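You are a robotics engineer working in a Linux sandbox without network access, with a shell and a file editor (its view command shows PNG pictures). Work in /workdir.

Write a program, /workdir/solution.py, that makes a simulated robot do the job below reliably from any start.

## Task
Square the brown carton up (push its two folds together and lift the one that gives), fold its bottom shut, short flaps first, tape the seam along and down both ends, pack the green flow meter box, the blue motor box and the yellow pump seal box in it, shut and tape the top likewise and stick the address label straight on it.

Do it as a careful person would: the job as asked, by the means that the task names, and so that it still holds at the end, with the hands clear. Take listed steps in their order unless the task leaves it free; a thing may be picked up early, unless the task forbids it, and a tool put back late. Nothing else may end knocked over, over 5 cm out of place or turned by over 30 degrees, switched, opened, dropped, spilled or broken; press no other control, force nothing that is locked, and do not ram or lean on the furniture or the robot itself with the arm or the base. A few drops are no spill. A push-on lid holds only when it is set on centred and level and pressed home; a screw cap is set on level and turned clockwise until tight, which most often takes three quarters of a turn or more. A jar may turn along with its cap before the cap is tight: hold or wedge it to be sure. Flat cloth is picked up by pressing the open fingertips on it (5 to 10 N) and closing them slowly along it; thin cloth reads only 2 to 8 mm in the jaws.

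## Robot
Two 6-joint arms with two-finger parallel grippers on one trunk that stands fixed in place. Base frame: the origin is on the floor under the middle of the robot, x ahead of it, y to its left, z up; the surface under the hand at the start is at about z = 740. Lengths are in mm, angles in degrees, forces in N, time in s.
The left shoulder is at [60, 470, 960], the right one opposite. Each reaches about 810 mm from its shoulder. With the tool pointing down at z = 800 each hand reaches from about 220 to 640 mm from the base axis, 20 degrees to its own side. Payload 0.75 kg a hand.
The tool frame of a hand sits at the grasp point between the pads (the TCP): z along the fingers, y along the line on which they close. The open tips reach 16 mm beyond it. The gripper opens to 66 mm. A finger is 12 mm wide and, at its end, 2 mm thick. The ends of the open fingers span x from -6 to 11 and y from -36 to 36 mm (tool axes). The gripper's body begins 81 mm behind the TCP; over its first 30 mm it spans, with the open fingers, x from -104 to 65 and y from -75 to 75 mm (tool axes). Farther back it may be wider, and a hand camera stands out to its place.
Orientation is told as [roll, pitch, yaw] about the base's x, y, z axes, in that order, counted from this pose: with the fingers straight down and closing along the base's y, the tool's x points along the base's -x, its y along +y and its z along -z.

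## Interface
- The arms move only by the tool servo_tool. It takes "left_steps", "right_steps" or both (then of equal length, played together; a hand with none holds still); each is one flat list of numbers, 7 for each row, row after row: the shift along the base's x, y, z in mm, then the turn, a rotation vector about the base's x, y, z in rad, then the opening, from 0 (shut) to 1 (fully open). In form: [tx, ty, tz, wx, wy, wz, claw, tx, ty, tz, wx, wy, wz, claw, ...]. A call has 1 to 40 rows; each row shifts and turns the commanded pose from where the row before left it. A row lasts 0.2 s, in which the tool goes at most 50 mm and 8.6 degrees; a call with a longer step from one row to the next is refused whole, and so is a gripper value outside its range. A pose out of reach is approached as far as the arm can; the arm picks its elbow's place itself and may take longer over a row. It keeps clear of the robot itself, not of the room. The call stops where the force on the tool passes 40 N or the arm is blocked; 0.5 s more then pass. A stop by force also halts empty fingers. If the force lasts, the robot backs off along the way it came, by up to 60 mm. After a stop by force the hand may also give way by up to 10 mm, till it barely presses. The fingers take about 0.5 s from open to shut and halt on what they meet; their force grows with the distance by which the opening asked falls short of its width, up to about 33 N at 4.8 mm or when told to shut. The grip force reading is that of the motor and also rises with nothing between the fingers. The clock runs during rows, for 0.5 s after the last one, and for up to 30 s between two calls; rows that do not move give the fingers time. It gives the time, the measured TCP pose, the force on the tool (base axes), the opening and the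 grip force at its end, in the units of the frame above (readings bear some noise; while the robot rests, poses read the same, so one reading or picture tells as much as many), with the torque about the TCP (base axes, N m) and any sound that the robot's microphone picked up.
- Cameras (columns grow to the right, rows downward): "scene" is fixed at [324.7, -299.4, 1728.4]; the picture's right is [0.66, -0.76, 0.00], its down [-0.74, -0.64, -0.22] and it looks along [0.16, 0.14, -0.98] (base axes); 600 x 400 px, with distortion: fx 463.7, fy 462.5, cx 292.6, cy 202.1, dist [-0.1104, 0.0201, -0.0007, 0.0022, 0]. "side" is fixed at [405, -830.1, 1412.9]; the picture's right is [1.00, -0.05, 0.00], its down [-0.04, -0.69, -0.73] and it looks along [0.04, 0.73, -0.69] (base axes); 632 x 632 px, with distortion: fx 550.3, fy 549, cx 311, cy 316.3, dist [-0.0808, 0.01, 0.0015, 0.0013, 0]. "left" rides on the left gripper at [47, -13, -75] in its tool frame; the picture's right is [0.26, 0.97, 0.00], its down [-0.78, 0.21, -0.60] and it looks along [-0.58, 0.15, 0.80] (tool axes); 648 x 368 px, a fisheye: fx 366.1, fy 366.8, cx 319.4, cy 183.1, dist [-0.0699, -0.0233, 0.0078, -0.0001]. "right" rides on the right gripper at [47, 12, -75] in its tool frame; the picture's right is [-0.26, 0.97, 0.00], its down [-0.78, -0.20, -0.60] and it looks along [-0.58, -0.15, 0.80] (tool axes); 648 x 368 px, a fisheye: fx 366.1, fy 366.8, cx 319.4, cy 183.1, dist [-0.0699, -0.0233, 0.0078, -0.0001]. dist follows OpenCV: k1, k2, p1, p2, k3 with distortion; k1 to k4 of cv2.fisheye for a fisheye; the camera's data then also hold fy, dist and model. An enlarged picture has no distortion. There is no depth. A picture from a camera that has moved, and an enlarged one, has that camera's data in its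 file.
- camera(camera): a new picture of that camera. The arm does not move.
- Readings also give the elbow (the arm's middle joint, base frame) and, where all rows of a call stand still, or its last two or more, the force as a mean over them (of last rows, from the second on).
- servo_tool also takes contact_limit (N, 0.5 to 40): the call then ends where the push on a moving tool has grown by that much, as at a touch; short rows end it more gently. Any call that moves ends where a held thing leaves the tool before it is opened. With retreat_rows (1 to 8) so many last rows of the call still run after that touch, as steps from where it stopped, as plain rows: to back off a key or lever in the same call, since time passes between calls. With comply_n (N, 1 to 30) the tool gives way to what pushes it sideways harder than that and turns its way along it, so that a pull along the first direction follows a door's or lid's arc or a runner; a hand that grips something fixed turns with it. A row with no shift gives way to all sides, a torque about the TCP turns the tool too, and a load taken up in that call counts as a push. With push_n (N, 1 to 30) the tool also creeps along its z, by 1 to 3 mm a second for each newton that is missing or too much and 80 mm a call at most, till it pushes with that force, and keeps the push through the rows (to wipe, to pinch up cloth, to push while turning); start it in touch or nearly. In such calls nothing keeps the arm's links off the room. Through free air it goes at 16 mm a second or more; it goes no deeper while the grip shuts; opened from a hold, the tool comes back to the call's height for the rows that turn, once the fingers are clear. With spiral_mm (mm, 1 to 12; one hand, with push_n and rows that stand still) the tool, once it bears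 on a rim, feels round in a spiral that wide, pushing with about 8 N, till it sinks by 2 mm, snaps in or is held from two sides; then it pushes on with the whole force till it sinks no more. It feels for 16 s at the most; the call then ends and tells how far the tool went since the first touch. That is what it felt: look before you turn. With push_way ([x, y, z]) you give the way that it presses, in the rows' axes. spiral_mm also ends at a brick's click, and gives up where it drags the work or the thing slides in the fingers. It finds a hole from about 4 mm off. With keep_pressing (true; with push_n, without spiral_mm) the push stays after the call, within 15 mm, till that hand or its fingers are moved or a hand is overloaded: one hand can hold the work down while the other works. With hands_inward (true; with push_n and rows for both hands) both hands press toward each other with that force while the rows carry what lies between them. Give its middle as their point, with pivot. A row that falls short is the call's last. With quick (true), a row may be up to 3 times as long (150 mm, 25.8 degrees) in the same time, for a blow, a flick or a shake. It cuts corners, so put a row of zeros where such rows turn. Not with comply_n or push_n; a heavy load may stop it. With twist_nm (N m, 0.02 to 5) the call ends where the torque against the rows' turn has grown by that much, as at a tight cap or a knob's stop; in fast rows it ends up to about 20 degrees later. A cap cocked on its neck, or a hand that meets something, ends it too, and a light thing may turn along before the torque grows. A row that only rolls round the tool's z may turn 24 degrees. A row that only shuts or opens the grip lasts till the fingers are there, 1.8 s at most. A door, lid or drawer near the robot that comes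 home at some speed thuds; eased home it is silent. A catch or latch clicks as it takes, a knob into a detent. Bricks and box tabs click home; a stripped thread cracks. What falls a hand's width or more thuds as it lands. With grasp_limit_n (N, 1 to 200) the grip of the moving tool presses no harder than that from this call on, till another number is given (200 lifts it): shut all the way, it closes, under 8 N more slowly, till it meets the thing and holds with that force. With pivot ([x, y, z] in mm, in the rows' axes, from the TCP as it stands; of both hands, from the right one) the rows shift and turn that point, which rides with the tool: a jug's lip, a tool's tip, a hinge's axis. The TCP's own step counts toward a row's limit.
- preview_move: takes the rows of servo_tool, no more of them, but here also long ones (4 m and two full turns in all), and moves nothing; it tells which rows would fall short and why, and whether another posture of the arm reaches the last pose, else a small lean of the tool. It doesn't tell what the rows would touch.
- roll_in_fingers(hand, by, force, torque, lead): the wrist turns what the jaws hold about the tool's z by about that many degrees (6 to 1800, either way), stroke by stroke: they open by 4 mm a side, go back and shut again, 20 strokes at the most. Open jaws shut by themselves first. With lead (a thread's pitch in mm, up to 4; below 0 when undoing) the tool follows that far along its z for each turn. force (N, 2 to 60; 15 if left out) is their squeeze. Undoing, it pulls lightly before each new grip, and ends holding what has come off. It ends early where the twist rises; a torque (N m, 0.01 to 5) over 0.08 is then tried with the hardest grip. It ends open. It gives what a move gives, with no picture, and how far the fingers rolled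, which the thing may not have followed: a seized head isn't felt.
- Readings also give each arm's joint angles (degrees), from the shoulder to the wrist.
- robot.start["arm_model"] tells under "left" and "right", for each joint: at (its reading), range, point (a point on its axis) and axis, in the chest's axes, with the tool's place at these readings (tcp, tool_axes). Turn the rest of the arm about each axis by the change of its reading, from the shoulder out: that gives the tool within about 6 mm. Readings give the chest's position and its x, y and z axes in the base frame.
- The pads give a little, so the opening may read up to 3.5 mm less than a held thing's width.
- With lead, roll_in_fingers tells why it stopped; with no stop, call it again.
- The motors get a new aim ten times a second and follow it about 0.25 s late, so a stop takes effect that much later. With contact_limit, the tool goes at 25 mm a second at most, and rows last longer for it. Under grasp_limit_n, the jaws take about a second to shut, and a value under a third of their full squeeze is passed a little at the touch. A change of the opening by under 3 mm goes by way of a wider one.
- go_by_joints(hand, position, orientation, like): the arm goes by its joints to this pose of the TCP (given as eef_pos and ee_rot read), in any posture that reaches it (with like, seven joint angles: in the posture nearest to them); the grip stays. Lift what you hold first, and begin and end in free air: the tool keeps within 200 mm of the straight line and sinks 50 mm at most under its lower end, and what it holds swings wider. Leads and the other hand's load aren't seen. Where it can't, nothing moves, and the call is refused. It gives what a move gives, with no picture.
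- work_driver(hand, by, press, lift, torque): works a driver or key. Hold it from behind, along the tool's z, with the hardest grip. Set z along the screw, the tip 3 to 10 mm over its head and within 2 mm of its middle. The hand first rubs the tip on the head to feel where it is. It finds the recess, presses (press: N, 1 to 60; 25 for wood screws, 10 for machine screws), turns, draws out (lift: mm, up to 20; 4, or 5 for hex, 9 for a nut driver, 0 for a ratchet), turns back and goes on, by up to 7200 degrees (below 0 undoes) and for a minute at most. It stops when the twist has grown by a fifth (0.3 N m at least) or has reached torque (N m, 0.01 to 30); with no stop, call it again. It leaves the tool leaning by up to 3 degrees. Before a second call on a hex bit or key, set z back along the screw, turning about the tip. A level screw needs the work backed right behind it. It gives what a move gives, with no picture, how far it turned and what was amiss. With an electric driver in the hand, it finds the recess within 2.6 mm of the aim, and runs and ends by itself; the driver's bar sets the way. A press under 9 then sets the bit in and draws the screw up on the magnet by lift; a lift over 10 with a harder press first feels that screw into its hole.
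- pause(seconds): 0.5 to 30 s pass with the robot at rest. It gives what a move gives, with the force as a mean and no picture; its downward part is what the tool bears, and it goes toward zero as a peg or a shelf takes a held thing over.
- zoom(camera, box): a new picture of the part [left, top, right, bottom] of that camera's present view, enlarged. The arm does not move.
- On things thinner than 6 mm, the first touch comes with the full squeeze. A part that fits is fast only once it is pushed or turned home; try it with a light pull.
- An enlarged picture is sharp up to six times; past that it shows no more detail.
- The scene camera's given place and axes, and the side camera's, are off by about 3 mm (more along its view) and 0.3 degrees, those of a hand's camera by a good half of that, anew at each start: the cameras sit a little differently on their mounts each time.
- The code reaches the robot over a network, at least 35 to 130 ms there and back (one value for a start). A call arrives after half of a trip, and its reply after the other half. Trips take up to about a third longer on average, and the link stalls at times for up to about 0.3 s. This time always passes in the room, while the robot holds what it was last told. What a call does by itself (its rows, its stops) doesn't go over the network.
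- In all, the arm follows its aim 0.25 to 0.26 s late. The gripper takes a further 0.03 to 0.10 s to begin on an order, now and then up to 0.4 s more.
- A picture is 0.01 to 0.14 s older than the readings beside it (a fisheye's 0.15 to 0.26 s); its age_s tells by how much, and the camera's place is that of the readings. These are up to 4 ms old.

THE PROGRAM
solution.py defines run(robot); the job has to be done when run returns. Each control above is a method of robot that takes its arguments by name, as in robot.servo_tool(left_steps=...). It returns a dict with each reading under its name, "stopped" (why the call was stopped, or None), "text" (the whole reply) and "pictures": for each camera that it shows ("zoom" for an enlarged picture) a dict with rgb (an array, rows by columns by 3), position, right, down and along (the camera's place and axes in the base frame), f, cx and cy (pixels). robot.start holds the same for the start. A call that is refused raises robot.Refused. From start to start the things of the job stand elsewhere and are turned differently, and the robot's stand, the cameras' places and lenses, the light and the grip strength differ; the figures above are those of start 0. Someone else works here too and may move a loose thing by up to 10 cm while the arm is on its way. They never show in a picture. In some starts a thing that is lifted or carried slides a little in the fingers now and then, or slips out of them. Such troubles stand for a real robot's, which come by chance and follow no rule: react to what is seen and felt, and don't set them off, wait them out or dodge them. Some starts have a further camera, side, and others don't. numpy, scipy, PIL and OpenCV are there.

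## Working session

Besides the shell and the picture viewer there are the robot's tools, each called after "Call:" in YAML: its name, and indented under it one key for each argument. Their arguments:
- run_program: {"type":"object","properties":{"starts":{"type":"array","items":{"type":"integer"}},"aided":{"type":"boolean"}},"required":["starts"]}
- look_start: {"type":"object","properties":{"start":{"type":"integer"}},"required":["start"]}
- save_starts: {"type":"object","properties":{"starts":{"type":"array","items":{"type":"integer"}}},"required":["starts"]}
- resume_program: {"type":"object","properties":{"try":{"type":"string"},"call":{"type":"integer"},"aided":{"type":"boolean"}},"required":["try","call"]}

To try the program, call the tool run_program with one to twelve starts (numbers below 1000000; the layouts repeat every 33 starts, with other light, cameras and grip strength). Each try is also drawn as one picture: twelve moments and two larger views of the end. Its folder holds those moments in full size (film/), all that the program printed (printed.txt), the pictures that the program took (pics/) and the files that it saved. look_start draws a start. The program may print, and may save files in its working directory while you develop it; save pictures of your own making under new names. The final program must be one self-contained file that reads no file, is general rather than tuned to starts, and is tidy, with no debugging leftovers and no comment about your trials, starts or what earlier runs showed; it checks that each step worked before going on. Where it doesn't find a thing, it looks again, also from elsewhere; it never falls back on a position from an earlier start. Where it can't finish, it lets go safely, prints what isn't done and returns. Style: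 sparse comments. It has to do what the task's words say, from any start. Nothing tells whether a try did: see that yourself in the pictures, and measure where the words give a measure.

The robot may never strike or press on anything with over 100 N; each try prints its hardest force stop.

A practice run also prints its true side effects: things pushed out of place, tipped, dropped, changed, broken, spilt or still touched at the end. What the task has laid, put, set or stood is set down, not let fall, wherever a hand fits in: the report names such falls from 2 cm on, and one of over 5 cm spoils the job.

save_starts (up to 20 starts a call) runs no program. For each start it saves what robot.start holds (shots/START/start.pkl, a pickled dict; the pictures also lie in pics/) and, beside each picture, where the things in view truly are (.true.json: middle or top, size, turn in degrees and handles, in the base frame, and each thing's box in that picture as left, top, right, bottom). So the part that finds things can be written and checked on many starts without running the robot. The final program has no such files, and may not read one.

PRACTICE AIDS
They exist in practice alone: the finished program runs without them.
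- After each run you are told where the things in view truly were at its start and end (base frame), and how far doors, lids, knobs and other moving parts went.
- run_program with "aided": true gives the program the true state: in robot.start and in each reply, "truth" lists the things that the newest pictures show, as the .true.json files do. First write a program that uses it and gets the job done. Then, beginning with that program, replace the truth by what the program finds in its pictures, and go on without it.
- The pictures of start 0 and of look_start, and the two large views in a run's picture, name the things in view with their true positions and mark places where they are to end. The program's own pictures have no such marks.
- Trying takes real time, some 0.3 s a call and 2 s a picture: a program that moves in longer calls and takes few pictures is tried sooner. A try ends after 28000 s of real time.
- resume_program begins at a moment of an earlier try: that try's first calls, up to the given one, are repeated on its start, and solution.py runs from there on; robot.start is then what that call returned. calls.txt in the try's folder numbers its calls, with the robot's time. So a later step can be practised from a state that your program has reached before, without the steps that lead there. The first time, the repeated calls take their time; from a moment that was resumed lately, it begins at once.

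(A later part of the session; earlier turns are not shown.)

```bash
cd /workdir; cat src/f_boxes.py src/g_flat.py
```

```text
# ---------------------------------------------------------------- the small boxes

SLOTS = {"green": (48, 41), "blue": (-34, 41), "yellow": (38, -41)}     # in the carton, along and across its seam
FLOOR = 4 - SHORT_HINGE
SHARED = Block(Pose((300, 0, TABLE)), (190, 390, 200))                  # where both hands reach
Carry = namedtuple("Carry", "arm grasp place opening")


def grasps(size):
    """Tool poses, in a box's own frame, that hold it by two sides near its top."""
    for yaw, (along, across) in zip((0, 90, 180, 270), (size[:2], size[1::-1]) * 2):
        for pitch, back in itertools.product((6, 14, 22, 30, 38, 46), np.arange(0, along / 2 - 15, 13)):
            if across < JAW - 10:
                yield tips(vec(-back * cos(yaw), -back * sin(yaw), size[2] / 2 - 17), down(yaw, pitch)).pose


def pitch_of(grasp):
    return float(np.degrees(np.arccos(-grasp.w[2])))


def girth(box, grasp):
    return float(np.abs(grasp.v) @ box.size)


class Packer(Eyes):
    def see_box(self, colour, views):
        near = self.things.pop(colour, None)
        where = near.pose.p if near else vec(420, 100, TABLE)
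        self.things[colour] = find_box(views, colour, near) or self.search(
            lambda some: find_box(some, colour), where, "the %s box" % colour)
        return self.things[colour]

    def options(self, arm, colour, box=None):
        """The grasps that the hand has room for, with that room."""
        box, blocks = box or self.things[colour], self.obstacles(colour)
        found = [(min(self.fits(arm, box.pose @ grasp + Z * up, blocks) for up in (0, 35)), grasp)
                 for grasp in grasps(box.size)]
        return [(min(gap, 12) - abs(pitch_of(grasp) - 20) / 8 - norm(grasp(0, 0, TIP)[:2]) / 12, grasp)
                for gap, grasp in found if gap > -2]

    def plan_parking(self, colour, zones, for_right=False):
        """A move that takes the box out of the zones; the next one to be packed, to where the right hand gets at it."""
        box, blocks = self.things[colour], self.obstacles(colour)
        ways = sorted(((score, arm, grasp) for arm in self.both for score, grasp in self.options(arm, colour)),
                      key=lambda way: -way[0])
        handy = [grasp for grasp in grasps(box.size) if 20 < pitch_of(grasp) < 32 and norm(grasp(0, 0, TIP)[:2]) < 1]
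        later, first = blocks + [self.work_block()], colour == next(c for c in SLOTS if not self.packed(c))
        spots = []
        for x, y in itertools.product(np.arange(self.edge + 40, 540, 18), np.arange(-100, 335, 18)):
            for twist in (0, -20, 20):
                place = level(x, y, box.pose.p[2], heading(vec(x, y, 0) - self.right.shoulder) + twist)
                points = Block(place, box.size).points()
                if clearance(points, blocks[2:]) > (14 if for_right else 28):
                    cost = norm(place.p - box.pose.p) + abs(twist) + 4000 * (clearance(points, zones) < 0)
                    if first:
                        room = max(self.fits(self.right, place @ grasp, later) for grasp in handy)
                        cost += 1000 if room < 12 else 8 * max(0, 25 - room)
                    spots.append((cost + 500 * (not first and SHARED.gap(points) < 0), place))
        for cost, spot in sorted(spots, key=lambda s: s[0]):
            if for_right and cost >= 1000:
                break
            for (_, arm, grasp), twist in itertools.product(ways, (0, 180, 90, 270) if box.size[0] < JAW else (0, 180)):
                place = spot @ level(0, 0, 0, twist)
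                if min(self.fits(arm, place @ grasp + Z * up, blocks) for up in (0, 50)) > 8:
                    if cost < 4000 or arm is self.right and self.options(self.left, colour, Block(place, box.size)):
                        return Carry(arm, grasp, place, JAW)
        return None

    def plan_packing(self, colour):
        box, (u, v) = self.things[colour], SLOTS[colour]
        blocks = self.obstacles(colour, "carton")[2:] + panels(self.carton, self.flaps)
        best = (-1e3, None)
        for score, grasp in self.options(self.right, colour):
            opening, facing = girth(box, grasp) + 9, heading(grasp.w * np.sign(u))
            for du, dv, roll, lean in itertools.product((-6, 0, 6), (-5, 0, 5), (14, 20), (22, 26, 30)):
                dip = (pitch_of(grasp) - lean) * np.sign(u)
                if abs(dip) > 13:
                    continue
                R = turn(X, roll * np.sign(v)) @ turn(Y, dip) @ turn(Z, -facing)
                place = self.carton @ Pose((u + du, v + dv, FLOOR + np.abs(R[2]) @ box.size / 2), R)
                gap = min(self.fits(self.right, place @ grasp + Z * up, blocks, opening) for up in (0, 30))
                gap = min(gap, clearance(Block(place, box.size).points(), blocks), 9)
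                merit = gap + score / 3 - abs(dip) / 6 + dv * np.sign(v) / 4
                if gap > -4 and merit > best[0]:
                    best = (merit, Carry(self.right, grasp, place, opening))
        return best[1]

    def pick(self, colour, arm, grasp):
        """Takes the box up. False if it was not where it had been seen, or did not come."""
        box = self.things[colour]
        pose = box.pose @ grasp
        back = -unit(pose.w * (1, 1, 0)) * (40 + 1.5 * pitch_of(grasp))
        hovers = [pose + Z * up + back * k for up in (65, 100, 150) for k in (1, 0.5, 0)]
        hover = max(hovers, key=lambda p: min(self.fits(arm, p, self.obstacles()), 18))
        self.send(arm, Aim(hover, JAW))
        views = self.look(arm)
        now = self.see_box(colour, views)
        if (now.size != box.size).any() or norm(now.pose.p - box.pose.p) > 12 or abs(now.pose.yaw - box.pose.yaw) % 345 > 10:
            return False
        now = self.things[colour] = find_box(views[-1:], colour, now, False) or now
        pose = now.pose @ grasp
        self.fly(arm, [Aim(Pose((*pose.p[:2], hover.p[2]), pose.R)), Aim(pose + Z * 30)], within=2.5)
        self.go(arm, Aim(pose), speed=70)
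        if abs(self.grip(arm, 0) + 1.5 - girth(box, grasp)) > 5:
            self.grip(arm, JAW)
            self.fly(arm, Aim(pose + Z * 60))
            return False
        del self.things[colour]
        arm.take_up(grasp.local(Block(Pose(NONE), box.size).points()))
        self.held[arm] = colour, Block(grasp.inverse(), box.size)
        self.fly(arm, Aim(pose + Z * 35), speed=80)
        return True

    def put(self, arm, place, opening, height=35):
        colour, box = self.held[arm]
        pose = place @ box.pose.inverse()
        self.send(arm, Aim(pose + Z * height))
        self.fly(arm, Aim(pose + Z * min(height, 70)), within=2.5)
        self.go(arm, [Aim(pose + Z * 10), Aim(pose, None, -Z * 2)], speed=70)
        self.release(arm, opening)
        self.things[colour] = Block(level(*place.p[:2], box.size[2] / 2 + TABLE + 7 * (height > 50), place.yaw), box.size)
        self.fly(arm, [Aim(pose + Z * 30), Aim(pose + Z * max(height - 20, 60))], speed=100)

    def release(self, arm, opening):
        self.grip(arm, opening)
        self.held.pop(arm, None)
        arm.take_up()

    def carry(self, colour, plan, height=35):
        if not self.pick(colour, plan.arm, plan.grasp):
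            self.rest(plan.arm)
            return False
        self.put(plan.arm, plan.place, plan.opening, height)
        return True

    def first_parking(self, zones, but=None):
        colours = [colour for colour in BOXES
                   if colour != but and not self.packed(colour) and clearance(self.things[colour].points(), zones) < -6]
        plans = [(colour, plan) for colour in colours for plan in [self.plan_parking(colour, zones)] if plan]
        return colours, min(plans, key=lambda p: p[1].arm is self.right, default=None)

    def clear_space(self, zones):
        for _ in range(12):
            views = self.look()
            for colour in BOXES:
                self.see_box(colour, views)
            in_the_way, move = self.first_parking(zones)
            if not in_the_way:
                return
            move = move or self.first_parking(zones + [SHARED])[1]
            if not move:
                break
            self.carry(*move)
            self.rest(move[1].arm)
        raise Trouble("the boxes stay in the way")

    def packed(self, colour):
        if self.carton is None:
            return False
        inside = np.abs(self.carton.local(self.things[colour].pose.p))
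        return inside[0] < LONG and inside[1] < SHORT

    def pack(self, colour):
        for _ in range(8):
            self.see_box(colour, self.look())
            if self.packed(colour):
                return
            plan = self.plan_packing(colour)
            if plan:
                self.carry(colour, plan, 190)
            else:
                plan = self.plan_parking(colour, [self.work_block()], for_right=True)
                move = (colour, plan) if plan else self.first_parking([self.work_block(), SHARED], colour)[1]
                if not move:
                    break
                plan = move[1]
                self.carry(*move)
            self.rest(plan.arm)
        raise Trouble("the %s box does not get into the carton" % colour)

# ---------------------------------------------------------------- squaring the carton up

MIDDLE = Pose((SHORT, 0, 0))     # of the flat carton, from the middle of the wall that it lies on
NEARER = -25                     # where along the folds the fingers touch
SEAM = -30                       # the seam's heading while the carton is worked on


def lying_block(base, angle=0, margin=0, height=None):
    run, rise = 2 * SHORT * cos(angle), 2 * SHORT * sin(angle) + 2 * CARD
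    return Block(base @ Pose((run / 2, 0, rise / 2)),
                 (2 * (LONG + CARD + margin) + abs(run), 2 * (LONG_HINGE + FLAP + margin), height or rise))


def left_fold(base, gap=0, up=0, force=NONE, tilt=17):
    return tips(base(-LONG - CARD - 6 * cos(tilt) - gap, NEARER, 6 * sin(tilt) + up), down(base.yaw, tilt), 0, force)


def right_fold(base, angle=0, gap=0, up=0, force=NONE):
    point = base(LONG + 2 * SHORT * cos(angle) + CARD + 5.5 + gap, NEARER, 2 * SHORT * sin(angle) + 2.6 + up)
    return tips(point, down(base.yaw + 180, 26), 0, force)


def cradle(base, angle, gap=0, up=0, push=0, press=0):
    """One open finger lies on the upper wall, the other hooks behind the rising fold."""
    height = 2 * SHORT * sin(angle) - 11
    along = 2 * SHORT * cos(angle) - 4
    if angle > 60:
        along = max(along, ((height - CARD) * cos(angle) + CARD) / sin(angle))
    R = down(base.yaw + 180, 16, -90)
    return tips(base(LONG + along + gap, NEARER, height + up) + R[:, 1] * JAW / 2, R, JAW, -base.u * push - Z * press)


def flap_pinch(pose, angle, out=0, pitch=6):
    """At the bottom flap of the lying carton's upper wall."""
    hinge = pose(SHORT * cos(angle), SHORT * sin(angle) + CARD / 2, LONG_HINGE + 45 + out)
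    return Pose(hinge, turn(pose.u, -pitch) @ pose.R @ down(180))


class Opener(Packer):
    def see_lying(self, *angles, arms=()):
        guesses = [(*self.base.p[:2], self.base.yaw, angle) for angle in angles]

        def finder(views):
            found = best_fit(views, lying_model, guesses, (20, 20, 6, 12 if max(angles) > FLAT else 0.5))
            if found.share > 0.6 and found.length > 350:
                return found.x
            return find_flat(views) if min(angles) <= FLAT else None

        x, y, yaw, self.angle = self.search(finder, self.base.p, "the carton")
        self.base = level(x, y, TABLE, yaw)
        self.things["carton"] = lying_block(self.base, self.angle)

    def fixtures(self):
        return self.obstacles("carton", *BOXES)

    def flat_room(self, base):
        block = lying_block(base, height=150)
        return min(block.gap(thing.points()) for thing in self.fixtures()[2:])

    def unease(self, base):
        """How badly the flat carton lies for being opened."""
        blocks = self.fixtures()
        gaps = [self.flat_room(base), self.fits(self.left, left_fold(base, -8).pose, blocks, 0),
                self.fits(self.left, left_fold(base, 14).pose, blocks, 0),
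                self.fits(self.left, left_fold(base, tilt=42).pose, blocks, 0),
                self.fits(self.right, right_fold(base, 0, 12).pose, blocks, 0),
                self.fits(self.right, cradle(base, 16, 25).pose, blocks),
                self.fits(self.right, flap_pinch(lying(base, 90), 90), blocks, 0)]
        away = norm((base.p[:2] - (420, -150)) * (1, 0.5)) + 3 * abs(base.yaw + 90)
        return away + 10 * sum(max(0, 14 - gap) for gap in gaps)

    def work_block(self, work=None):
        return Block((work or self.work) @ Pose((0, 0, 92)), (2 * LONG + 15, 2 * SHORT + 90, 184))

    def work_zone(self, work):
        return Block(work @ Pose((15, 5, 0)), (330, 260, 300))

    def crowding(self, work):
        """How badly the standing carton would be placed here."""
        blocks, hands = self.fixtures(), squeeze(work + Z * TOP, 184, 2 * PIVOT, gap=25)
        gaps = [self.work_zone(work).gap(block.points()) + 14 for block in blocks[2:]]
        gaps += [self.fits(arm, hands[arm.hand].pose, blocks, hands[arm.hand].width) for arm in self.both]
        return norm(work.p[:2] - (400, -120)) + 5 * sum(max(0, 14 - gap) for gap in gaps)

    def choose_places(self):
        places = [level(x, y, TABLE, yaw) for x in range(390, 451, 15) for y in range(-210, 11, 15)
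                  for yaw in (-100, -90, -80)]
        self.opening_place = min(places, key=self.unease)
        if self.unease(self.base) < self.unease(self.opening_place) + 35:
            self.opening_place = self.base
        self.work = min((level(x, y, TABLE, SEAM) for x in (385, 400, 415) for y in (-130, -120, -105)),
                        key=self.crowding)

    def drag_path(self):
        """Poses of the flat carton on its way to where it is opened: shifted, turned, shifted."""
        start, end = self.base @ MIDDLE, self.opening_place @ MIDDLE
        need = min(10, self.flat_room(self.base) - 1, self.flat_room(self.opening_place) - 1)
        paths = [[start, end]] + [[start, level(x, y, TABLE, start.yaw), level(x, y, TABLE, end.yaw), end]
                                  for x in range(340, 461, 30) for y in range(-300, -89, 30)]

        def steps(path):
            poses = path[:1]
            for a, b in zip(path, path[1:]):
                n = int(max(norm(b.p - a.p) / 25, abs(wrap(b.yaw - a.yaw)) / 8)) + 1
                poses += [a.toward(b, t) for t in np.arange(1, n + 1) / n]
            return [pose @ MIDDLE.inverse() for pose in poses]

        def cost(path):
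            length = sum(norm(b.p - a.p) for a, b in zip(path, path[1:]))
            return length + 20 * max(0, need - min(map(self.flat_room, steps(path))))

        return steps(min(paths, key=cost))

    def zones(self):
        place = self.opening_place
        return [lying_block(base, 0, 18, 300) for base in self.drag_path()] + [
            Block(place @ Pose((-LONG - 65, 0, 0)), (130, 110, 300)), self.work_zone(self.work),
            Block(place, (300, 310, 300))]

    def pressing(self, arm, spot, path, width):
        """Aims that keep the fingertips on this spot of the flat carton, as far along its path as the hand gets."""
        best = []
        for tilt, swing in ((8, 0), (16, 0), (24, 0), (32, 0), (32, 25), (42, 30), (42, -30), (52, 35), (52, -35)):
            aims = []
            for point in (base(*spot, 10) for base in path):
                aim = tips(point, down(heading(point - arm.shoulder) + swing * arm.side, tilt), width)
                if min(self.fits(arm, aim.pose + Z * up, self.obstacles("carton"), width) for up in (0, 45)) < 5:
                    break
                aims.append(aim)
            best = max(best, aims, key=len)
        return best

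    def drag(self):
        """Two hands turn and shift the flat carton. Where the left does not reach it, the right shifts it alone."""
        path = self.drag_path()
        ways = {self.left: max((self.pressing(self.left, (-75, v), path, 0) for v in (0, 50, -50, 100)), key=len),
                self.right: self.pressing(self.right, (205, 0), path, 0)}
        path = path[:min(map(len, ways.values()))]
        if len(path) < min(3, len(self.drag_path())):
            shift = (self.opening_place @ MIDDLE).p - (self.base @ MIDDLE).p
            path = [self.base + shift * t for t in np.linspace(0, 1, 9)]
            path = list(itertools.takewhile(lambda b: self.flat_room(b) > min(5, self.flat_room(self.base) - 1), path))
            ways = {self.right: self.pressing(self.right, (SHORT, 0), path, JAW)}
            path = path[:len(ways[self.right])]
            if len(path) < 2:
                raise Trouble("no hand can shift the flat carton")
        ways = {arm: way[:len(path)] for arm, way in ways.items()}

        def aims(i, up=0, force=0):
            return {arm.hand: Aim(way[i].pose + Z * up, way[i].width, -Z * force) for arm, way in ways.items()}

        self.travel(**aims(0, 45))
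        was = self.base
        self.see_lying(FLAT)
        if norm(self.base.p - was.p) > 15:
            return
        self.move(**aims(0, 0, 0))
        self.move(**aims(0, 0, 10))
        pulls = {arm.hand: [Aim(b.pose, b.width, (b.pose.p - a.pose.p) * 4 / max(norm(b.pose.p - a.pose.p), 3) - Z * 10)
                            for a, b in zip(way, way[1:])] for arm, way in ways.items()}
        self.move(**pulls, speed=60, rate=20)
        self.move(**aims(-1, 0, 8))
        self.glide(**{hand: [aim, aims(-1, 50)[hand]] for hand, aim in aims(-1, 3).items()})
        self.base = path[-1]

    def line_up(self):
        for _ in range(6):
            self.choose_places()
            self.clear_space(self.zones())
            if self.opening_place is self.base:
                return
            self.drag()
            self.see_lying(FLAT)
            self.rest()
        if self.unease(self.base) > 250:
            raise Trouble("the flat carton does not come to where it can be opened")

    def pop(self, rise):
        """Pushes the two folds together and lifts the right one until the carton opens."""
        for _ in range(3):
            was = self.base
            self.travel(left_fold(was, 14, 35), right_fold(was, 0, 14, 35))
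            self.see_lying(FLAT, arms=self.both)
            if norm(self.base.p - was.p) < 15:
                break
        base = self.base
        self.glide(left_fold(base, 10, 12), right_fold(base, 0, 10, 12), within=2.5)
        self.move(left_fold(base, 9, 0, -Z * 3), right_fold(base, 0, 9, rise, -Z * 2), speed=40)
        self.move(left_fold(base, 0, 0, base.u * 14 - Z * 3), right_fold(base, 0, 0, rise, -base.u * 14 - Z * 2), speed=40)
        span = norm(self.right.tip - self.left.tip)
        for angle, force in ((5, 17), (10, 20), (16, 23), (22, 26), (28, 28)):
            line = unit(right_fold(base, angle).pose.p - left_fold(base).pose.p)
            self.move(left_fold(base, 0, 0, line * force - Z * 4), right_fold(base, angle, 0, rise, -line * force), speed=40)
            if norm(self.right.tip - self.left.tip) < span - 9:
                break
        for angle in (40, 55):
            line = unit(right_fold(base, angle).pose.p - left_fold(base).pose.p)
            self.move(left_fold(base, 0, 0, line * 8 - Z * 4, 17 + angle * 0.3), right_fold(base, angle, 0, 0, -line * 8),
                      speed=60)
        self.move([left_fold(base, 0, 0, -Z * 4, 34)],
                  [right_fold(base, 40, 0, 0, -base.u * 2), right_fold(base, 20, 8), right_fold(base, 14, 24, 8)], speed=80)
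        self.fly(self.right, right_fold(base, 14, 24, 75))
        self.see_lying(FLAT, 18)
        return self.angle > 9

    def overbend(self):
        """Leans the walls over as far as they go and holds them there, so that they spring back to square."""
        base, angle = self.base, self.angle
        steps = [a for a in (40, 60, 75, 88) if a > angle + 8]
        self.send(self.right, cradle(base, angle, 14, 50))
        if angle < 70:
            self.go(self.left, left_fold(base, 0, 0, base.u * 2 - Z * 5, 42))
        self.fly(self.right, cradle(base, angle, 14, 8), within=3)
        self.go(self.right, [cradle(base, angle, 10), cradle(base, angle, 0, 0, 2, 2)], speed=50)
        for a in steps:
            self.go(self.right, cradle(base, a, 0, 0, 3, np.interp(a, (40, 88), (2, 9))), speed=60)
        if angle < 70:
            away = left_fold(base, 40, 60, tilt=42)
            self.fly(self.left, [away, Aim(away.pose - base.u * 80 + Z * 100)])
        for a in (100, 115, 128, 136):
            self.go(self.right, cradle(base, a, 0, 0, 4, 12), speed=50)
        self.wait(12)
        self.go(self.right, [cradle(base, a, 0, 0, 0, f) for a, f in ((120, 8), (105, 6), (92, 3))], speed=70)
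        self.fly(self.right, [cradle(base, 84, 4), cradle(base, 84, 10, 60)], speed=70)
        self.angle = 86
        self.things["carton"] = lying_block(base, self.angle)
        self.rest()
        self.see_lying(86, 60, 20)

    def square_up(self):
        for rise in (0, 2, -1, 4):
            if self.angle > 9 or self.pop(rise):
                break
            self.glide(left_fold(self.base, 20, 60))
        else:
            raise Trouble("the flat carton does not open")
        for _ in range(3):
            self.overbend()
            if self.angle > 83:
                return
        if self.angle < 78:
            raise Trouble("the carton does not stay square")

    def stand_up(self):
        """Takes the lying carton by a bottom flap and stands it on its open top flaps."""
        arm, start = self.right, lying(self.base, self.angle)
        pinch = flap_pinch(start, self.angle)
        self.send(arm, Aim(flap_pinch(start, self.angle, 62, 18) + Z * 6, 40))
        self.fly(arm, Aim(flap_pinch(start, self.angle, 58, 16)), within=3)
        self.go(arm, Aim(pinch), speed=80)
        if not 0.5 < self.grip(arm, 0) < 7:
            raise Trouble("the right hand missed the carton's flap")
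        grasp = start.inverse() @ flap_pinch(start, self.angle, 0, 0)
        end = self.work @ level(0, 0, LONG_HINGE + FLAP, 180)
        corners, swing = carton().reshape(-1, 3), wrap(end.yaw - start.yaw + 90) - 90
        aims = []
        for pitch, share in ((0, 0), (15, 0.02), (30, 0.06), (50, 0.14), (70, 0.24), (90, 0.4), (90, 0.7), (90, 1)):
            R = turn(Z, swing * share) @ self.base.R @ turn(X, 90 - pitch)
            x, y, _ = start.p + (end.p - start.p) * min(1, share * 1.5)
            aims.append(Aim(Pose((x, y, TABLE + 28 - (corners @ R[2]).min()), R) @ grasp))
        self.fly(arm, aims, speed=110)
        self.go(arm, Aim(end @ grasp, None, -Z * 2), speed=50)
        self.grip(arm, 30)
        self.fly(arm, [Aim(end @ grasp + Z * 5), Aim(end @ grasp + Z * 85)], speed=100)
        self.stand(self.work + Z * (LONG_HINGE + FLAP), (0, 0, 0, 0))
```

```bash
cd /workdir; cat src/h_flaps.py src/i_tape.py src/j_job.py; cat dry.py dev.py t7.py
```

```text
# ---------------------------------------------------------------- the flaps

PIVOT = 23.0     # the carton is turned over about a line this far below the middle of its walls


def short_flap(box, side, angle, force=0, gap=0, up=0):
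    """Shut fingertips on the near (side -1) or far (side 1) short flap."""
    inward, reach = -box.u * side, np.interp(angle, (0, 90, 140), (64, 56, 38))
    lean = np.interp(angle, (0, 60, 110), (-5, 5, 15)) if side > 0 else np.interp(angle, (90, 120), (25, 15))
    normal = Z * sin(angle) - inward * cos(angle)
    point = box(LONG * side, 12 * side, SHORT_HINGE + up) + (inward * sin(angle) + Z * cos(angle)) * reach
    return tips(point + normal * (CARD + 2 + gap), turn(np.cross(inward, Z), lean) @ down(box.yaw + 90 * side, 14), 0,
                -normal * force)


def over_shorts(box, up, force=0):
    return tips(box(0, -23, SHORT_HINGE + up), down(box.yaw + 79, 8), JAW, -Z * force)


def flap_edge(box, angle, push=0, press=0, up=0, back=0):
    """The slanted side of the left hand's fingers on the left long flap's edge."""
    R = down(box.yaw - 56, np.interp(angle, (0, 45), (98, 88)))
    point = box(-36, SHORT + back - FLAP * sin(angle), LONG_HINGE + FLAP * cos(angle) + CARD * sin(angle) + up)
    return tips(point + R @ (-14, 0, 25), R, 0, -box.v * push - Z * press)


def long_flap(box, side, angle, push=0, press=0, gap=0, up=0):
    """Shut fingertips on the left (side 1) or right (side -1) long flap."""
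    normal = box.v * side * cos(angle) + Z * sin(angle)
    point = box(-38 if side > 0 else 25, (SHORT - 62 * sin(angle)) * side, LONG_HINGE + 62 * cos(angle) + up)
    R = down(box.yaw - 47, 47) if side > 0 else down(box.yaw + 90, 36)
    return tips(point + normal * (CARD + 4 + gap), R, 0, -box.v * side * push - Z * press)


def over_seam(box, up=0, width=38, force=0, aside=0):
    """A fingertip on either long flap."""
    return tips(box(-45, aside, LONG_HINGE + CARD + 4 + up), down(box.yaw - 35, 42), width, -Z * force)


def beside_seam(box, up=0, force=0, aside=0):
    return tips(box(45, 48 + aside, LONG_HINGE + CARD + 4 + up), down(box.yaw - 44, 48), 30, -Z * force)


def inside_flap(box, side, angle, push=0, press=0, gap=0, up=0):
    """Shut fingers against the inner side of a long flap's edge."""
    R = down(box.yaw - 48, 42 + angle / 5) if side > 0 else down(box.yaw + 85, 30 + angle / 10)
    point = box(0, (SHORT + FLAP * sin(angle) - 13 - gap) * side, LONG_HINGE + FLAP * cos(angle) + up)
    return tips(point + R[:, 2] * 20, R, 0, box.v * side * push - Z * press)


def squeeze(box, angle, up, force=0, gap=0):
    """Both hands on the long walls: the left's shut tips are a pivot, the right's open ones turn the carton."""
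    roll, middle = turn(box.v, 25 - angle), box(0, 0, up - PIVOT)
    R = turn(roll @ box.u, -25 * cos(angle)) @ roll @ axes(box.v, box.u)
    return dict(left=tips(middle + box.v * (SHORT + CARD + 4 + gap), down(box.yaw - 60, 50), 0, -box.v * force),
                right=tips(middle - box.v * (SHORT + CARD + 2 + gap), R, JAW, box.v * force))


def series(steps):
    return {hand: [step[hand] for step in steps] for hand in steps[0]}


class Folder(Opener):
    @property
    def upright(self):
        return self.carton.p[2] < TABLE + 2 * LONG_HINGE

    def stand(self, pose, flaps):
        self.carton, self.flaps = pose, tuple(flaps)
        points = pose.local(pose.world(carton(0, flaps, (None,) * 4).reshape(-1, 3)))
        low, high = np.r_[points.min(0)[:2], TABLE - pose.p[2]], points.max(0)
        self.things["carton"] = Block(pose @ Pose((low + high) / 2), high - low)

    def see_carton(self, *arms):
        lower, height = ((90,) if self.upright else (0,)) * 4, self.carton.p[2]

        def model(x):
            return [(level(x[0], x[1], height, x[2]).world(carton(x[3], x[4:], lower)), "brown")]

        def finder(views):
            guess = (*self.carton.p[:2], self.carton.yaw, self.shear, *self.flaps)
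            found = fit(views + [self.view(arm.hand) for arm in arms], model, guess, (20, 20, 8, 2, 4, 4, 4, 4),
                        (40, 28, 18, 12, 7, 4, 4))
            return found.x if found.share > 0.6 and found.length > 300 else None

        x = self.search(finder, self.carton.p, "the carton")
        self.shear = x[3]
        self.stand(level(x[0], x[1], height, x[2]), x[4:])

    def fold_shorts(self):
        box, last = self.carton, 128 if self.upright else 140

        def both(angle, force=0, **place):
            return dict(left=short_flap(box, -1, angle, force, **place), right=short_flap(box, 1, angle, force, **place))

        self.travel(**both(0, gap=25, up=60))
        self.glide(**both(0, gap=18), within=3)
        for angle, force in ((0, 1.5), (15, 4), (35, 4.5), (60, 4.5), (90, 5), (115, 6), (last, 7)):
            self.move(**both(angle, force), speed=70)
        self.wait(6)
        self.move(**series([both(115, 2), both(90, gap=30)]), speed=100)
        self.glide(**both(90, gap=115))
        self.stand(box, (self.flaps[0], 80, self.flaps[2], 80))

    def fold_longs(self):
        box = self.carton
        self.send(self.left, flap_edge(box, 0, up=50, back=30))
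        self.send(self.right, over_shorts(box, 115))
        self.glide(flap_edge(box, 0, up=15), over_shorts(box, 40), within=3)
        self.go(self.right, over_shorts(box, -1, 3), speed=60)
        for step in ((0, 0, 1), (8, 2.5, 4), (18, 2.5, 4), (30, 2, 4), (42, 2, 4)):
            self.go(self.left, flap_edge(box, *step), speed=60)
        self.fly(self.left, [flap_edge(box, 22, up=5), flap_edge(box, 15, up=22, back=10),
                             long_flap(box, 1, 15, gap=35, up=30), long_flap(box, 1, 17, gap=15)], speed=100)
        for step in ((17, 1, 1), (28, 2, 4), (40, 2, 5), (52, 1.5, 5)):
            self.go(self.left, long_flap(box, 1, *step), speed=60)
        self.fly(self.right, Aim(over_shorts(box, 115).pose - box.v * 10))
        self.go(self.left, [long_flap(box, 1, *step) for step in ((65, 1, 5), (80, 0.5, 5), (90, 0, 10))], speed=60)
        self.fly(self.right, [long_flap(box, -1, 0, gap=35, up=60), long_flap(box, -1, 0, gap=18)])
        for angle, push, press in ((0, 1.5, 0), (12, 4.5, 3), (25, 4.5, 4), (40, 3, 4), (52, 1.5, 5), (70, 1, 5), (90, 0, 8)):
            self.move(long_flap(box, 1, 90, push / 2, 10), long_flap(box, -1, angle, push, press), speed=60)
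        self.wait(3)
        self.glide(*([long_flap(box, side, 65), long_flap(box, side, 45, gap=25), long_flap(box, side, 30, gap=45, up=20)]
                     for side in (1, -1)), speed=90)
        self.stand(box, (52, 82, 52, 82))

    def shut(self):
        for fold in (self.fold_shorts, self.fold_longs):
            self.rest()
            self.see_carton()
            fold()
        self.rest()
        self.see_carton()

    def turn_over(self):
        self.rest()
        self.see_carton()
        box, drop = self.carton, FLAP - CARD - 2 * PIVOT
        self.travel(**squeeze(box, 0, 40, gap=60))
        self.glide(**squeeze(box, 0, 0, gap=14), within=3)
        self.move(**series([squeeze(box, 0, 0), squeeze(box, 0, 0, 15)]), speed=40)
        for angle, up in ((0, 25), (10, 50), (45, 66), (90, 66), (135, 58), (170, 28), (184, -8), (184, -drop - 2)):
            self.move(**squeeze(box, angle, up, 15), speed=70, rate=33)
        self.move(**squeeze(box, 184, -drop))
        self.glide(**series([squeeze(box, 184, -drop, gap=15), squeeze(box, 184, 0, gap=45)]), speed=80)
        self.shear = -self.shear
        self.stand(box + Z * (CARD - FLAP), (0, 0, 0, 0))
        self.rest()
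        self.see_carton()

    def splay(self):
        """Bends the long flaps outward, so that a hand fits between them."""
        box = self.carton

        def both(*step, **place):
            return dict(left=inside_flap(box, 1, *step, **place), right=inside_flap(box, -1, *step, **place))

        self.travel(**both(0, gap=10, up=55))
        self.glide(**both(0, gap=12), within=3)
        for step in ((0, 1, 0), (12, 4, 2), (28, 4, 3), (44, 3, 3), (52, 2.5, 3)):
            self.move(**both(*step), speed=60)
        self.glide(**series([both(28, gap=10), both(20, gap=10, up=60)]), speed=100)
        self.stand(box, (-29, 0, -29, 0))
        self.rest()
        self.see_carton()

    def unsplay(self):
        box = self.carton

        def both(angle, *step, **place):
            return dict(left=long_flap(box, 1, angle, *step, **place), right=long_flap(box, -1, angle, *step, **place))

        start = min(self.flaps[0], self.flaps[2])
        self.travel(**both(start, gap=45, up=20))
        self.glide(**both(start, gap=18), within=3)
        for step in ((start, 1), (-10, 3), (10, 3.5, 1)):
            self.move(**both(*step), speed=60)
        self.glide(**series([both(-5, gap=15), both(-5, gap=40, up=40)]), speed=100)
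        self.stand(box, (0, 0, 0, 0))

# ---------------------------------------------------------------- the tape and the label

GUN_GRASP = Pose((-45, -17, -2), down(180))
GUN_PARTS = {"roll": Block(Pose(ROLL), (106, 106, 58)), "handle": Block(Pose(HANDLE), (128, 28, 30)),
             "nose": Block(Pose((118, -34, 0)), (72, 60, 58))}
STRAIGHT = vec(-12, -12, 118, 0, 14, 5)      # a posture from which the wrist can be bent the other way
TOP, END, WHEEL = LONG_HINGE + CARD, LONG + CARD, 12.0


class Taper(Folder):
    def lay_gun(self, pose):
        self.gun = pose
        self.things.update({name: Block(pose @ part.pose, part.size) for name, part in GUN_PARTS.items()})

    def hold_gun(self, grasp):
        self.held[self.right] = "gun", Block(grasp.inverse(), NONE)
        points = np.vstack([part.points() for part in GUN_PARTS.values()])
        self.right.take_up(grasp.local(points), 3.5, grasp.local(ROLLER))

    def gun_grasp(self):
        """At the handle, twisted a little where the wrist would be at its end; the jaws then turn the gun."""
        poses = [self.gun @ GUN_GRASP @ level(0, 0, 0, twist) for twist in (0, 4, -4, 8, -8, 12, -12, 16, -16)]
        for pose in poses:
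            q = self.right.ik(pose)
            if q is not None and self.right.slack(q) > 4:
                return pose
        raise Trouble("the right hand does not reach the tape gun")

    def take_gun(self):
        arm = self.right
        for _ in range(4):
            was = self.gun
            self.send(arm, Aim(self.gun_grasp() + Z * 90, JAW))
            self.lay_gun(self.search(find_gun, was.p, "the tape gun"))
            if norm(self.gun.p - was.p) > 25 or norm(arm.pose.p - was.p) > 160:
                continue
            pose = self.gun_grasp()
            self.send(arm, Aim(pose + Z * 50), *GUN_PARTS)
            self.fly(arm, Aim(pose + Z * 40), within=3)
            self.go(arm, Aim(pose), speed=70)
            if 17 < self.grip(arm, 0) < 27:
                break
            self.grip(arm, JAW)
            self.fly(arm, Aim(pose + Z * 90))
        else:
            raise Trouble("the right hand does not get hold of the tape gun")
        for name in GUN_PARTS:
            del self.things[name]
        self.gun = pose @ GUN_GRASP.inverse()
        self.hold_gun(GUN_GRASP)
        self.go(arm, Aim(pose + Z * 30), speed=40)
        self.fly(arm, Aim(pose + Z * 150), speed=100)
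        self.bend_wrist(-1)

    def bend_wrist(self, bend):
        if np.sign(self.right.joints[4]) != bend:
            self.sweep({self.right: self.route(self.right, STRAIGHT * (1, 1, 1, 1, -bend, 1))}, speed=150)
            self.hop(self.right, STRAIGHT * (1, 1, 1, 1, bend, 1))

    def see_gun(self, *arms):
        """Finds how the gun sits in the hand."""
        pose = self.right.pose @ self.held[self.right][1].pose
        found = fit(self.look(*arms), lambda x: gun_model(pose @ Pose(GUN_GRASP.p) @ nudge(x) @ Pose(-GUN_GRASP.p)),
                    np.zeros(6), (5, 4, 4, 2, 4, 3))
        if found.share > 0.45 and found.length > 120:
            pose = pose @ Pose(GUN_GRASP.p) @ nudge(found.x) @ Pose(-GUN_GRASP.p)
            self.hold_gun(pose.inverse() @ self.right.pose)

    def return_gun(self):
        arm = self.right
        self.bend_wrist(1)
        self.send(arm, Aim(self.gun @ self.held[arm][1].pose.inverse() + Z * 70), speed=150)
        self.see_gun()
        pose = self.gun @ self.held[arm][1].pose.inverse()
        self.fly(arm, Aim(pose + Z * 25), within=3)
        self.go(arm, Aim(pose, None, -Z * 5), speed=40)
        self.release(arm, JAW)
        self.lay_gun(self.gun)
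        self.fly(arm, Aim(pose + Z * 90), speed=100)

    def roller(self, u, w, lean, push=0, press=0):
        """The roller's axis over the seam, w above the top, the handle leaning toward the near end."""
        box = self.carton
        R = box.R @ turn(Y, -lean) @ np.column_stack([-Z, X, -Y])
        gun = Pose(box(u, 0, TOP + w) - R @ ROLLER, R)
        return Aim(gun @ self.held[self.right][1].pose.inverse(), None, box.u * push - Z * press)

    def tape(self):
        left, right, roller, far = self.left, self.right, self.roller, END + WHEEL
        self.take_gun()
        self.send(right, roller(far + 45, 60, 13), speed=150)
        self.see_carton()
        box = self.carton
        self.send(left, over_seam(box, 75, JAW))
        self.fly(left, over_seam(box, 55, JAW), within=3)
        self.go(left, [over_seam(box, 20, 50, 4), over_seam(box, 0, 38, 7), over_seam(box, force=10)], speed=60)
        self.fly(right, roller(far + 30, -50, 13))
        self.see_gun()
        self.fly(right, roller(far + 18, -50, 13), within=2.5)
        for step in ((far, -50, 13, -4), (far, -20, 13, -4), (far, 0, 13, -4), (far - 4, 9, 14, -3, 2),
                     (END, WHEEL, 15, -2, 4), (80, WHEEL, 15, -2, 4), (50, WHEEL, 15, -2, 4)):
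            self.go(right, roller(*step), speed=35)
        self.fly(left, [over_seam(box, 25), over_seam(box, 40, aside=150)])
        for u, lean in ((0, 26), (-50, 34), (-95, 40)):
            self.go(right, roller(u, WHEEL, lean, -2, 4), speed=35)
        self.fly(left, [beside_seam(box, 45, aside=90), beside_seam(box, 20)])
        self.go(left, beside_seam(box, force=9), speed=60)
        for step in ((-END, WHEEL, 42, -2, 3), (-far - 12, WHEEL - 4, 48, -1), (-far - 12, -6, 52), (-far, -10, 52, 4),
                     (-far, -30, 52, 4), (-far, -50, 52, 4)):
            self.go(right, roller(*step), speed=35)
        self.heard = ""
        for out in range(25, 190, 20):
            self.go(right, roller(-far - out, min(-48 + out / 3, -15), 45), speed=50)
            if "snap" in self.heard:
                break
        else:
            raise Trouble("the tape does not come off the gun")
        self.fly(left, [beside_seam(box, 25), beside_seam(box, 60, aside=100)])
        self.fly(right, [roller(-far - 70, 40, 40), roller(-far - 30, 90, 30)])
        self.stand(box, (90, 90, 90, 90))
        self.rest(left)
        self.return_gun()
        self.rest(right)

    def label_pinch(self, place, out=0, up=0, width=None, tilt=22):
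        way = place.u * cos(tilt) - Z * sin(tilt)
        return tips(place(15 - LABEL[0] / 2 - out, 0, up), axes(way, Z), width)

    def stick_label(self):
        left, right = self.left, self.right
        self.see_carton()
        label = self.label
        self.send(left, self.label_pinch(label, 45, 4, 26))
        self.fly(left, self.label_pinch(label, 30, 4), within=2)
        self.go(left, self.label_pinch(label), speed=40)
        self.grip(left, 0)
        del self.things["label"]
        self.go(left, [self.label_pinch(label, 20, 6), self.label_pinch(label, 85, 25)], speed=40)
        self.fly(left, self.label_pinch(label, 85, 90))
        place = self.carton @ Pose((0, 38, TOP))
        self.send(left, self.label_pinch(place, 0, 70, tilt=30))
        self.look(left)
        self.fly(left, self.label_pinch(place, 0, 35, tilt=30), within=2)
        self.go(left, self.label_pinch(place, 0, 6, tilt=30), speed=40)
        self.look(left)

# ---------------------------------------------------------------- the job

class Job(Taper):
    def __init__(self, robot):
        super().__init__(robot)
        self.held, self.carton, self.shear = {}, None, 0.0

    def lay_label(self, pose):
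        self.label = pose
        self.things["label"] = Block(pose, (*LABEL, 4))
        self.things["feeder"] = Block(pose @ Pose((33, 0, -37.5)), (120, 122, 75))

    def survey(self):
        self.things["unknown"] = Block(Pose((500, 0, TABLE + 40)), (600, 2000, 80))
        self.rest()
        middle = vec(430, -200, TABLE)

        def steepest(views):
            return [max(views, key=lambda view: -unit(middle - view.pose.p)[2])]

        flat = self.search(lambda views: find_flat(steepest(views)), middle, "the carton")
        views = self.look()
        boxes = {colour: box for colour in BOXES for box in [find_box(steepest(views), colour)] if box}
        middle = (level(flat[0], flat[1], TABLE, flat[2]) @ MIDDLE).p
        tours = {self.left: self.outlooks(self.left, middle + Y * 100, 7), self.right: self.outlooks(self.right, middle + Y * 40, 7)}
        for stops in zip(*tours.values()):
            self.sweep({arm: self.route(arm, q) for arm, q in zip(tours, stops)})
            self.wait(0.5)
            views += [self.view(hand) for hand in HANDS]
        found = self.calibrate(views, flat, boxes)
        if not found:
            raise Trouble("the cameras' pictures do not agree")
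        for view in views:
            view.pose = self.placed(view, self.mounts[view.name])
        self.rest()
        self.base, self.angle = level(*found.x[:2], TABLE, found.x[2]), FLAT
        self.see_lying(FLAT)
        self.edge = find_edge(steepest(views)) or 290.0
        self.lay_gun(self.search(find_gun, vec(440, -580, TABLE), "the tape gun"))
        self.lay_label(self.search(find_label, vec(540, 130, FEEDER_TOP), "the label"))
        for colour in BOXES:
            self.see_box(colour, self.look())
        del self.things["unknown"]

    def pack_all(self):
        self.splay()
        for colour in SLOTS:
            self.pack(colour)
        self.see_carton()
        self.unsplay()

    def steps(self):
        return [("finding the things", self.survey), ("making room", self.line_up), ("squaring the carton", self.square_up),
                ("standing it up", self.stand_up), ("shutting the bottom", self.shut), ("taping the bottom", self.tape),
                ("turning it over", self.turn_over), ("packing", self.pack_all), ("shutting the top", self.shut),
                ("taping the top", self.tape), ("sticking the label on", self.stick_label)]


def run(robot):
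    job = Job(robot)
    steps = job.steps()
    for i, (_, step) in enumerate(steps):
        try:
            step()
        except (Trouble, robot.Refused) as trouble:
            print("%s. Not done: %s." % (trouble, ", ".join(name for name, _ in steps[i:])))
            return
from dev import *
import dev
LAY=pickle.load(open('/workdir/lay.pkl','rb'))
def parts(a):
    n=[('rail',(-22,28,-76,76,-110,-78)),('cube',(28,62,-24,24,-96,-74)),('mount',(-119,-70,-27,27,-138,-92)),('arm',(-70,-22,-20,20,-138,-115)),('wrist',(-33,33,-33,33,-230,-110))]
    o={k:Block(a.pose@Pose(np.reshape(v,(3,2)).mean(1)),np.diff(np.reshape(v,(3,2))).ravel()) for k,v in n}; w=a.opening/2
    for z in (4,-20,-44,-66):
        t=min(1,(16-z)/72)
        for sg in(1,-1): o[f'fin{z}{sg}']=Block(a.pose@Pose((0,sg*(w+1+14*t),z)),(12+44*t,2+28*t,24))
    if len(a.carried) and a.weight:
        G=a.pose@a.gunpose; o.update({k:Block(G@p.pose,p.size*(.9,.9,1)) for k,p in GUN_PARTS.items()})
    return o
def hands(a,b):
    A,B=parts(a),parts(b); PA={k:v.points() for k,v in A.items()}; PB={k:v.points() for k,v in B.items()}
    return min((min(A[i].gap(PB[j]),B[j].gap(PA[i])),f':{i[:5]}/{j[:5]}') for i in A for j in B if norm(A[i].pose.p-B[j].pose.p)<200) if any(norm(x.pose.p-y.pose.p)<200 for x in A.values() for y in B.values()) else (99,'')
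class Fake:
    Refused=ValueError
    def __init__(s,k): s.start=pickle.load(open(f'/workdir/shots/{k}/start.pkl','rb'))
class Dry(Job):
    verbose=False
    def setup(s,k):
        s.right.gunpose=GUN_GRASP.inverse(); s.k=k; s.t=0; s.notes=[]; s.lay=LAY[k]; s.picks=''
    def caller(s):
        st=sys._getframe(2)
        while st.f_back and st.f_code.co_name in('move','go','glide','fly','sweep','travel','send','grip','rest','play','hop'): st=st.f_back
        return f'{st.f_code.co_name}:{st.f_lineno}'
    def play(s,tracks,**o):
        n=len(next(iter(tracks.values()))); s.t+=n*.2+.6; worst={}
        for i in range(n):
            for a,t in tracks.items():
                a.command(t[i][0],t[i][2]); a.q=t[i][0]; a.told=a.fk(a.q); a.width=a.opening=t[i][1]
            if i%2 and i<n-1: continue
            for a in tracks:
                P=a.pose.world(a.cloud()); b=s.left if a is s.right else s.right
                G={k:x.gap(P) for k,x in {**s.things,'plat':PLATFORM,'back':BACK,'table':TABLE_TOP}.items() if k!='unknown'}
                
                if norm(a.pose.p-b.pose.p)<450 and os.environ.get('H'):
                    g,nm=hands(a,b); G['hand'+nm]=g-6
                for k,g in G.items(): worst[a.hand[0]+'-'+k]=min(g,worst.get(a.hand[0]+'-'+k,1e3))
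        c=s.caller(); f=c.split(':')[0]
        bad={k:round(g) for k,g in worst.items() if g<2 and not('carton' in k and f not in('pick','take_gun','return_gun','bend_wrist','clear_space','carry','pack','line_up','shut')) and not('table' in k and g>-2.5)
             and not(f in('pick','put','release') and k[2:] in BOXES and (g>-2 or n==2)) and not(f in('take_gun','return_gun') and k[2:]=='handle')}
        if bad: s.notes.append(f'{c} {bad}')
        if s.verbose: print(c,n,*[f'{a.hand[0]} {I(a.pose.p)} q {I(a.q)} |' for a in tracks],bad or '')
        s.heard='snap' if f=='tape' and s.carton.local(s.right.pose(*s.right.nose))[0]<-215 else ''
        return True
    def grip(s,a,w):
        super().grip(a,w); f=sys._getframe(1); n=f.f_code.co_name
        if n=='pick': s.picks+=f" {a.hand[0].upper()}{f.f_locals['colour'][0]}{pitch_of(f.f_locals['grasp']):.0f}"
        return {'pick':lambda:girth(f.f_locals['box'],f.f_locals['grasp'])-1.5,'take_gun':lambda:22,'stand_up':lambda:3}.get(n,lambda:w)()
    def hop(s,a,q): a.q=q; a.told=a.fk(q); a.anchor()
    def wait(s,t): s.t+=t
    def look(s,*a): return []
    def search(s,finder,where,what): return {'the tape gun':getattr(s,'gun',None)}[what]
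    def see_box(s,c,v): return s.things[c]
    def see_gun(s,*a): pass
    def see_carton(s,*a): pass
    def see_lying(s,*angles,arms=()):
        s.angle=18 if angles==(FLAT,18) else 87 if 86 in angles else FLAT; s.things['carton']=lying_block(s.base,s.angle)
    def survey(s):
        L=s.lay; s.rest(); s.base=level(*L['flat'][:2],TABLE,L['flat'][2]); s.see_lying(FLAT); s.edge=283; s.things.update(L['boxes'])
        s.lay_gun(L['gun'] or level(470,-620,769,10)); s.lay_label(L['label'])
    def plan_packing(s,c):
        p=super().plan_packing(c)
        if p: s.picks+=' [%.0f]'%min(s.fits(s.right,p.place@p.grasp+Z*up,s.obstacles(c,'carton')+panels(s.carton,s.flaps),p.opening) for up in(0,25,50))
        return p
    def put(s,a,place,*r):
        s.picks+='>'+I(place.p[:2]).replace(' ',','); super().put(a,place,*r)
    def move(s,left=None,right=None,**o):
        for a,w in zip(s.both,(left,right)):
            for x in (w if isinstance(w,list) else [w] if w else []):
                if a.stretch(x.pose)>REACH+10: s.notes.append(f'{s.caller()} {a.hand} stretch {a.stretch(x.pose):.0f}')
        return super().move(left,right,**o)
    def drag(s):
        s.picks+=' drag'; super().drag()
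if __name__=='__main__':
    ks=[int(a) for a in sys.argv[1:]] or range(33); Dry.verbose=bool(os.environ.get('V'))
    for k in ks:
        s=Dry(Fake(k)); s.setup(k); t0=time.time(); end='ok'
        for name,step in s.steps():
            try: step()
            except Trouble as e: end=f'{name}: {e} @ {traceback.extract_tb(e.__traceback__)[1].name}:{[f.lineno for f in traceback.extract_tb(e.__traceback__)[1:4]]}'; break
        op=getattr(s,'opening_place',s.base)
        print(k,f'{s.t:.0f}s',I([*op.p[:2],op.yaw,s.unease(op)]),s.picks[:150],'=>',end); 
        for n in list(dict.fromkeys(s.notes))[:int(os.environ.get('N',8))]: print('     ',n)
import sys,os,glob,pickle,time,traceback
sys.path.insert(0,'/workdir')
os.environ.setdefault('OMP_NUM_THREADS','1')
import numpy as np, cv2
import main
from main import *
np.set_printoptions(precision=1,suppress=True,linewidth=200)
def I(v): return ' '.join('%.0f'%x for x in np.ravel(v))
def log(*a):
    with open('log.txt','a') as f: print(*a,file=f)
class Proxy:
    def __init__(s,r): s.r=r; s.n=0; s.last=r.start; s.truth={}; s.fresh={}; s.t=r.start['t']; s.hook=None
    def __getattr__(s,k):
        if k in('Refused','start'): return getattr(s.r,k)
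        def f(**kw):
            s.n+=1; o=getattr(s.r,k)(**kw)
            if 'left_width' in o: s.last=o; s.t=o['t']
            s.fresh={t['name'].replace('brown carton ','').replace('brown carton','C'):t for t in o.get('truth',[])}; s.truth.update(s.fresh)
            return o
        return f
def key(L): return np.array([L['t'],*L['left_eef_pos'],*L['right_eef_pos']])
def slim(v):
    w=copy.copy(v); w.maps={}; w.hue=w.strength=w.light=None; w.clear=v.clear.astype(np.uint8); return w
def fat(w):
    v=View(w.name,w.data,w.grey); v.__dict__.update({k:x for k,x in w.__dict__.items() if x is not None and k!='maps'}); v.clear=w.clear.astype(np.float32); return v
class DevMixin:
    quiet=False
    def tstr(s):
        T=s.robot.fresh; o=[]
        if 'C' in T and 'back wall' in T:
            c=(np.array(T['C']['centre'])+T['back wall']['centre'])/2; o.append(f"c {I(c)} y{T['C']['yaw']:.0f} t{T['C']['tilt']}")
        elif 'C' in T: o.append(f"C {I(T['C']['centre'])} y{T['C']['yaw']:.0f}")
        for k in sorted(T):
            if 'now' in T[k] and (('flap' in k and abs(T[k]['now'])>2) or k=='left wall'): o.append(''.join(w[0] for w in k.split()[:2])+'=%.0f'%T[k]['now'])
        return ' '.join(o)
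    def play(s,tracks,**o):
        goal={a:a.fk(t[-1][0]) for a,t in tracks.items()}
        try: ok=super().play(tracks,**o)
        finally:
            st=sys._getframe(1)
            while st.f_back and st.f_code.co_name in('move','go','glide','fly','sweep','travel','send','grip','touch','rest','play'): st=st.f_back
            log(f"#{s.robot.n} {s.robot.t:.0f}s {st.f_code.co_name}:{st.f_lineno}",*[f"{a.hand[0].upper()} {I(goal[a].p)} e {I(a.pose.p-goal[a].p)} r{norm(between(goal[a].R,a.pose.R)):.0f} w{a.width:.0f}"+(f" F {I(tracks[a][-1][2])}" if norm(tracks[a][-1][2]) else '')+' |' for a in tracks],s.tstr(),'STOP' if s.robot.last['stopped'] else '',*re.findall('heard.*',s.robot.last['text']))
        return ok
    def view(s,name):
        v=super().view(name); os.makedirs('views',exist_ok=True)
        pickle.dump((slim(v),s.robot.fresh),open(f'views/{s.robot.n:03d}_{name}.pkl','wb')); return v
    def mark(s,name):
        s.wait(.5); r=s.robot; s.robot=None
        pickle.dump((s.__dict__,r.n,name),open('/workdir/st/'+'_'.join('%.1f'%x for x in key(r.last))+'.pk2','wb')); s.robot=r
        log('MARK',name,r.n,'t %.0f'%r.t)
    @classmethod
    def begin(cls,robot):
        r=Proxy(robot)
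        if robot.start['t']==0: return cls(r),None
        f=min(glob.glob('/workdir/st/*.pk2'),key=lambda f:np.abs(np.array([float(x) for x in os.path.basename(f)[:-4].split('_')])-key(robot.start)).sum())
        s=cls.__new__(cls); s.__dict__,r.n,name=pickle.load(open(f,'rb')); s.robot=r; log('RESUME',name,f,key(robot.start)); return s,name
def views_of(run,lo=0,hi=999):
    V=[]; T={}
    for f in sorted(glob.glob(f'/workdir/runs/{run}/views/*.pkl')):
        if lo<=int(os.path.basename(f)[:3])<=hi:
            w,t=pickle.load(open(f,'rb')); v=fat(w); v.n=int(os.path.basename(f)[:3]); v.truth=t; V.append(v); T.update(t)
    return V,T
def draw(v,M=(),box=None,rad=200,size=400,mask=True):
    im=v.data['rgb'][:,:,::-1].copy(); k=1; o=np.zeros(2)
    if mask: im[v.clear<.5]=(im[v.clear<.5]*.6+(70,0,0)).astype(np.uint8)
    if box is not None:
        c=v.project(np.array([box],float))[0]; r=rad*v.data['f']/norm(np.array(box)-v.pose.p); k=size/(2*r); o=c-r
        im=cv2.warpAffine(im,np.array([[k,0,-k*o[0]],[0,k,-k*o[1]]]),(size,size),flags=cv2.INTER_CUBIC)
    for Q,_ in M:
        for poly in v.project(rims(Q)).reshape(len(Q),-1,2): cv2.polylines(im,[((poly-o)*k*8).astype(np.int32)],True,(255,0,255),1,cv2.LINE_AA,3)
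    return im
from lib import sheet
from dry import *
for k in map(int,sys.argv[1:]):
    s=Dry(Fake(k)); s.setup(k); s.survey()
    try: s.line_up()
    except Trouble as e: print(k,e,s.picks)
    else: print(k,'ok',s.picks); continue
    Zs=s.zones()
    for c in BOXES:
        b=s.things[c]; print('  ',c,I([*b.pose.p[:2],b.pose.yaw]),[round(z.gap(b.points())) for z in Zs[-4:]],[[(round(x),round(pitch_of(g))) for x,g in s.options(a,c)][:4] for a in s.both])
```

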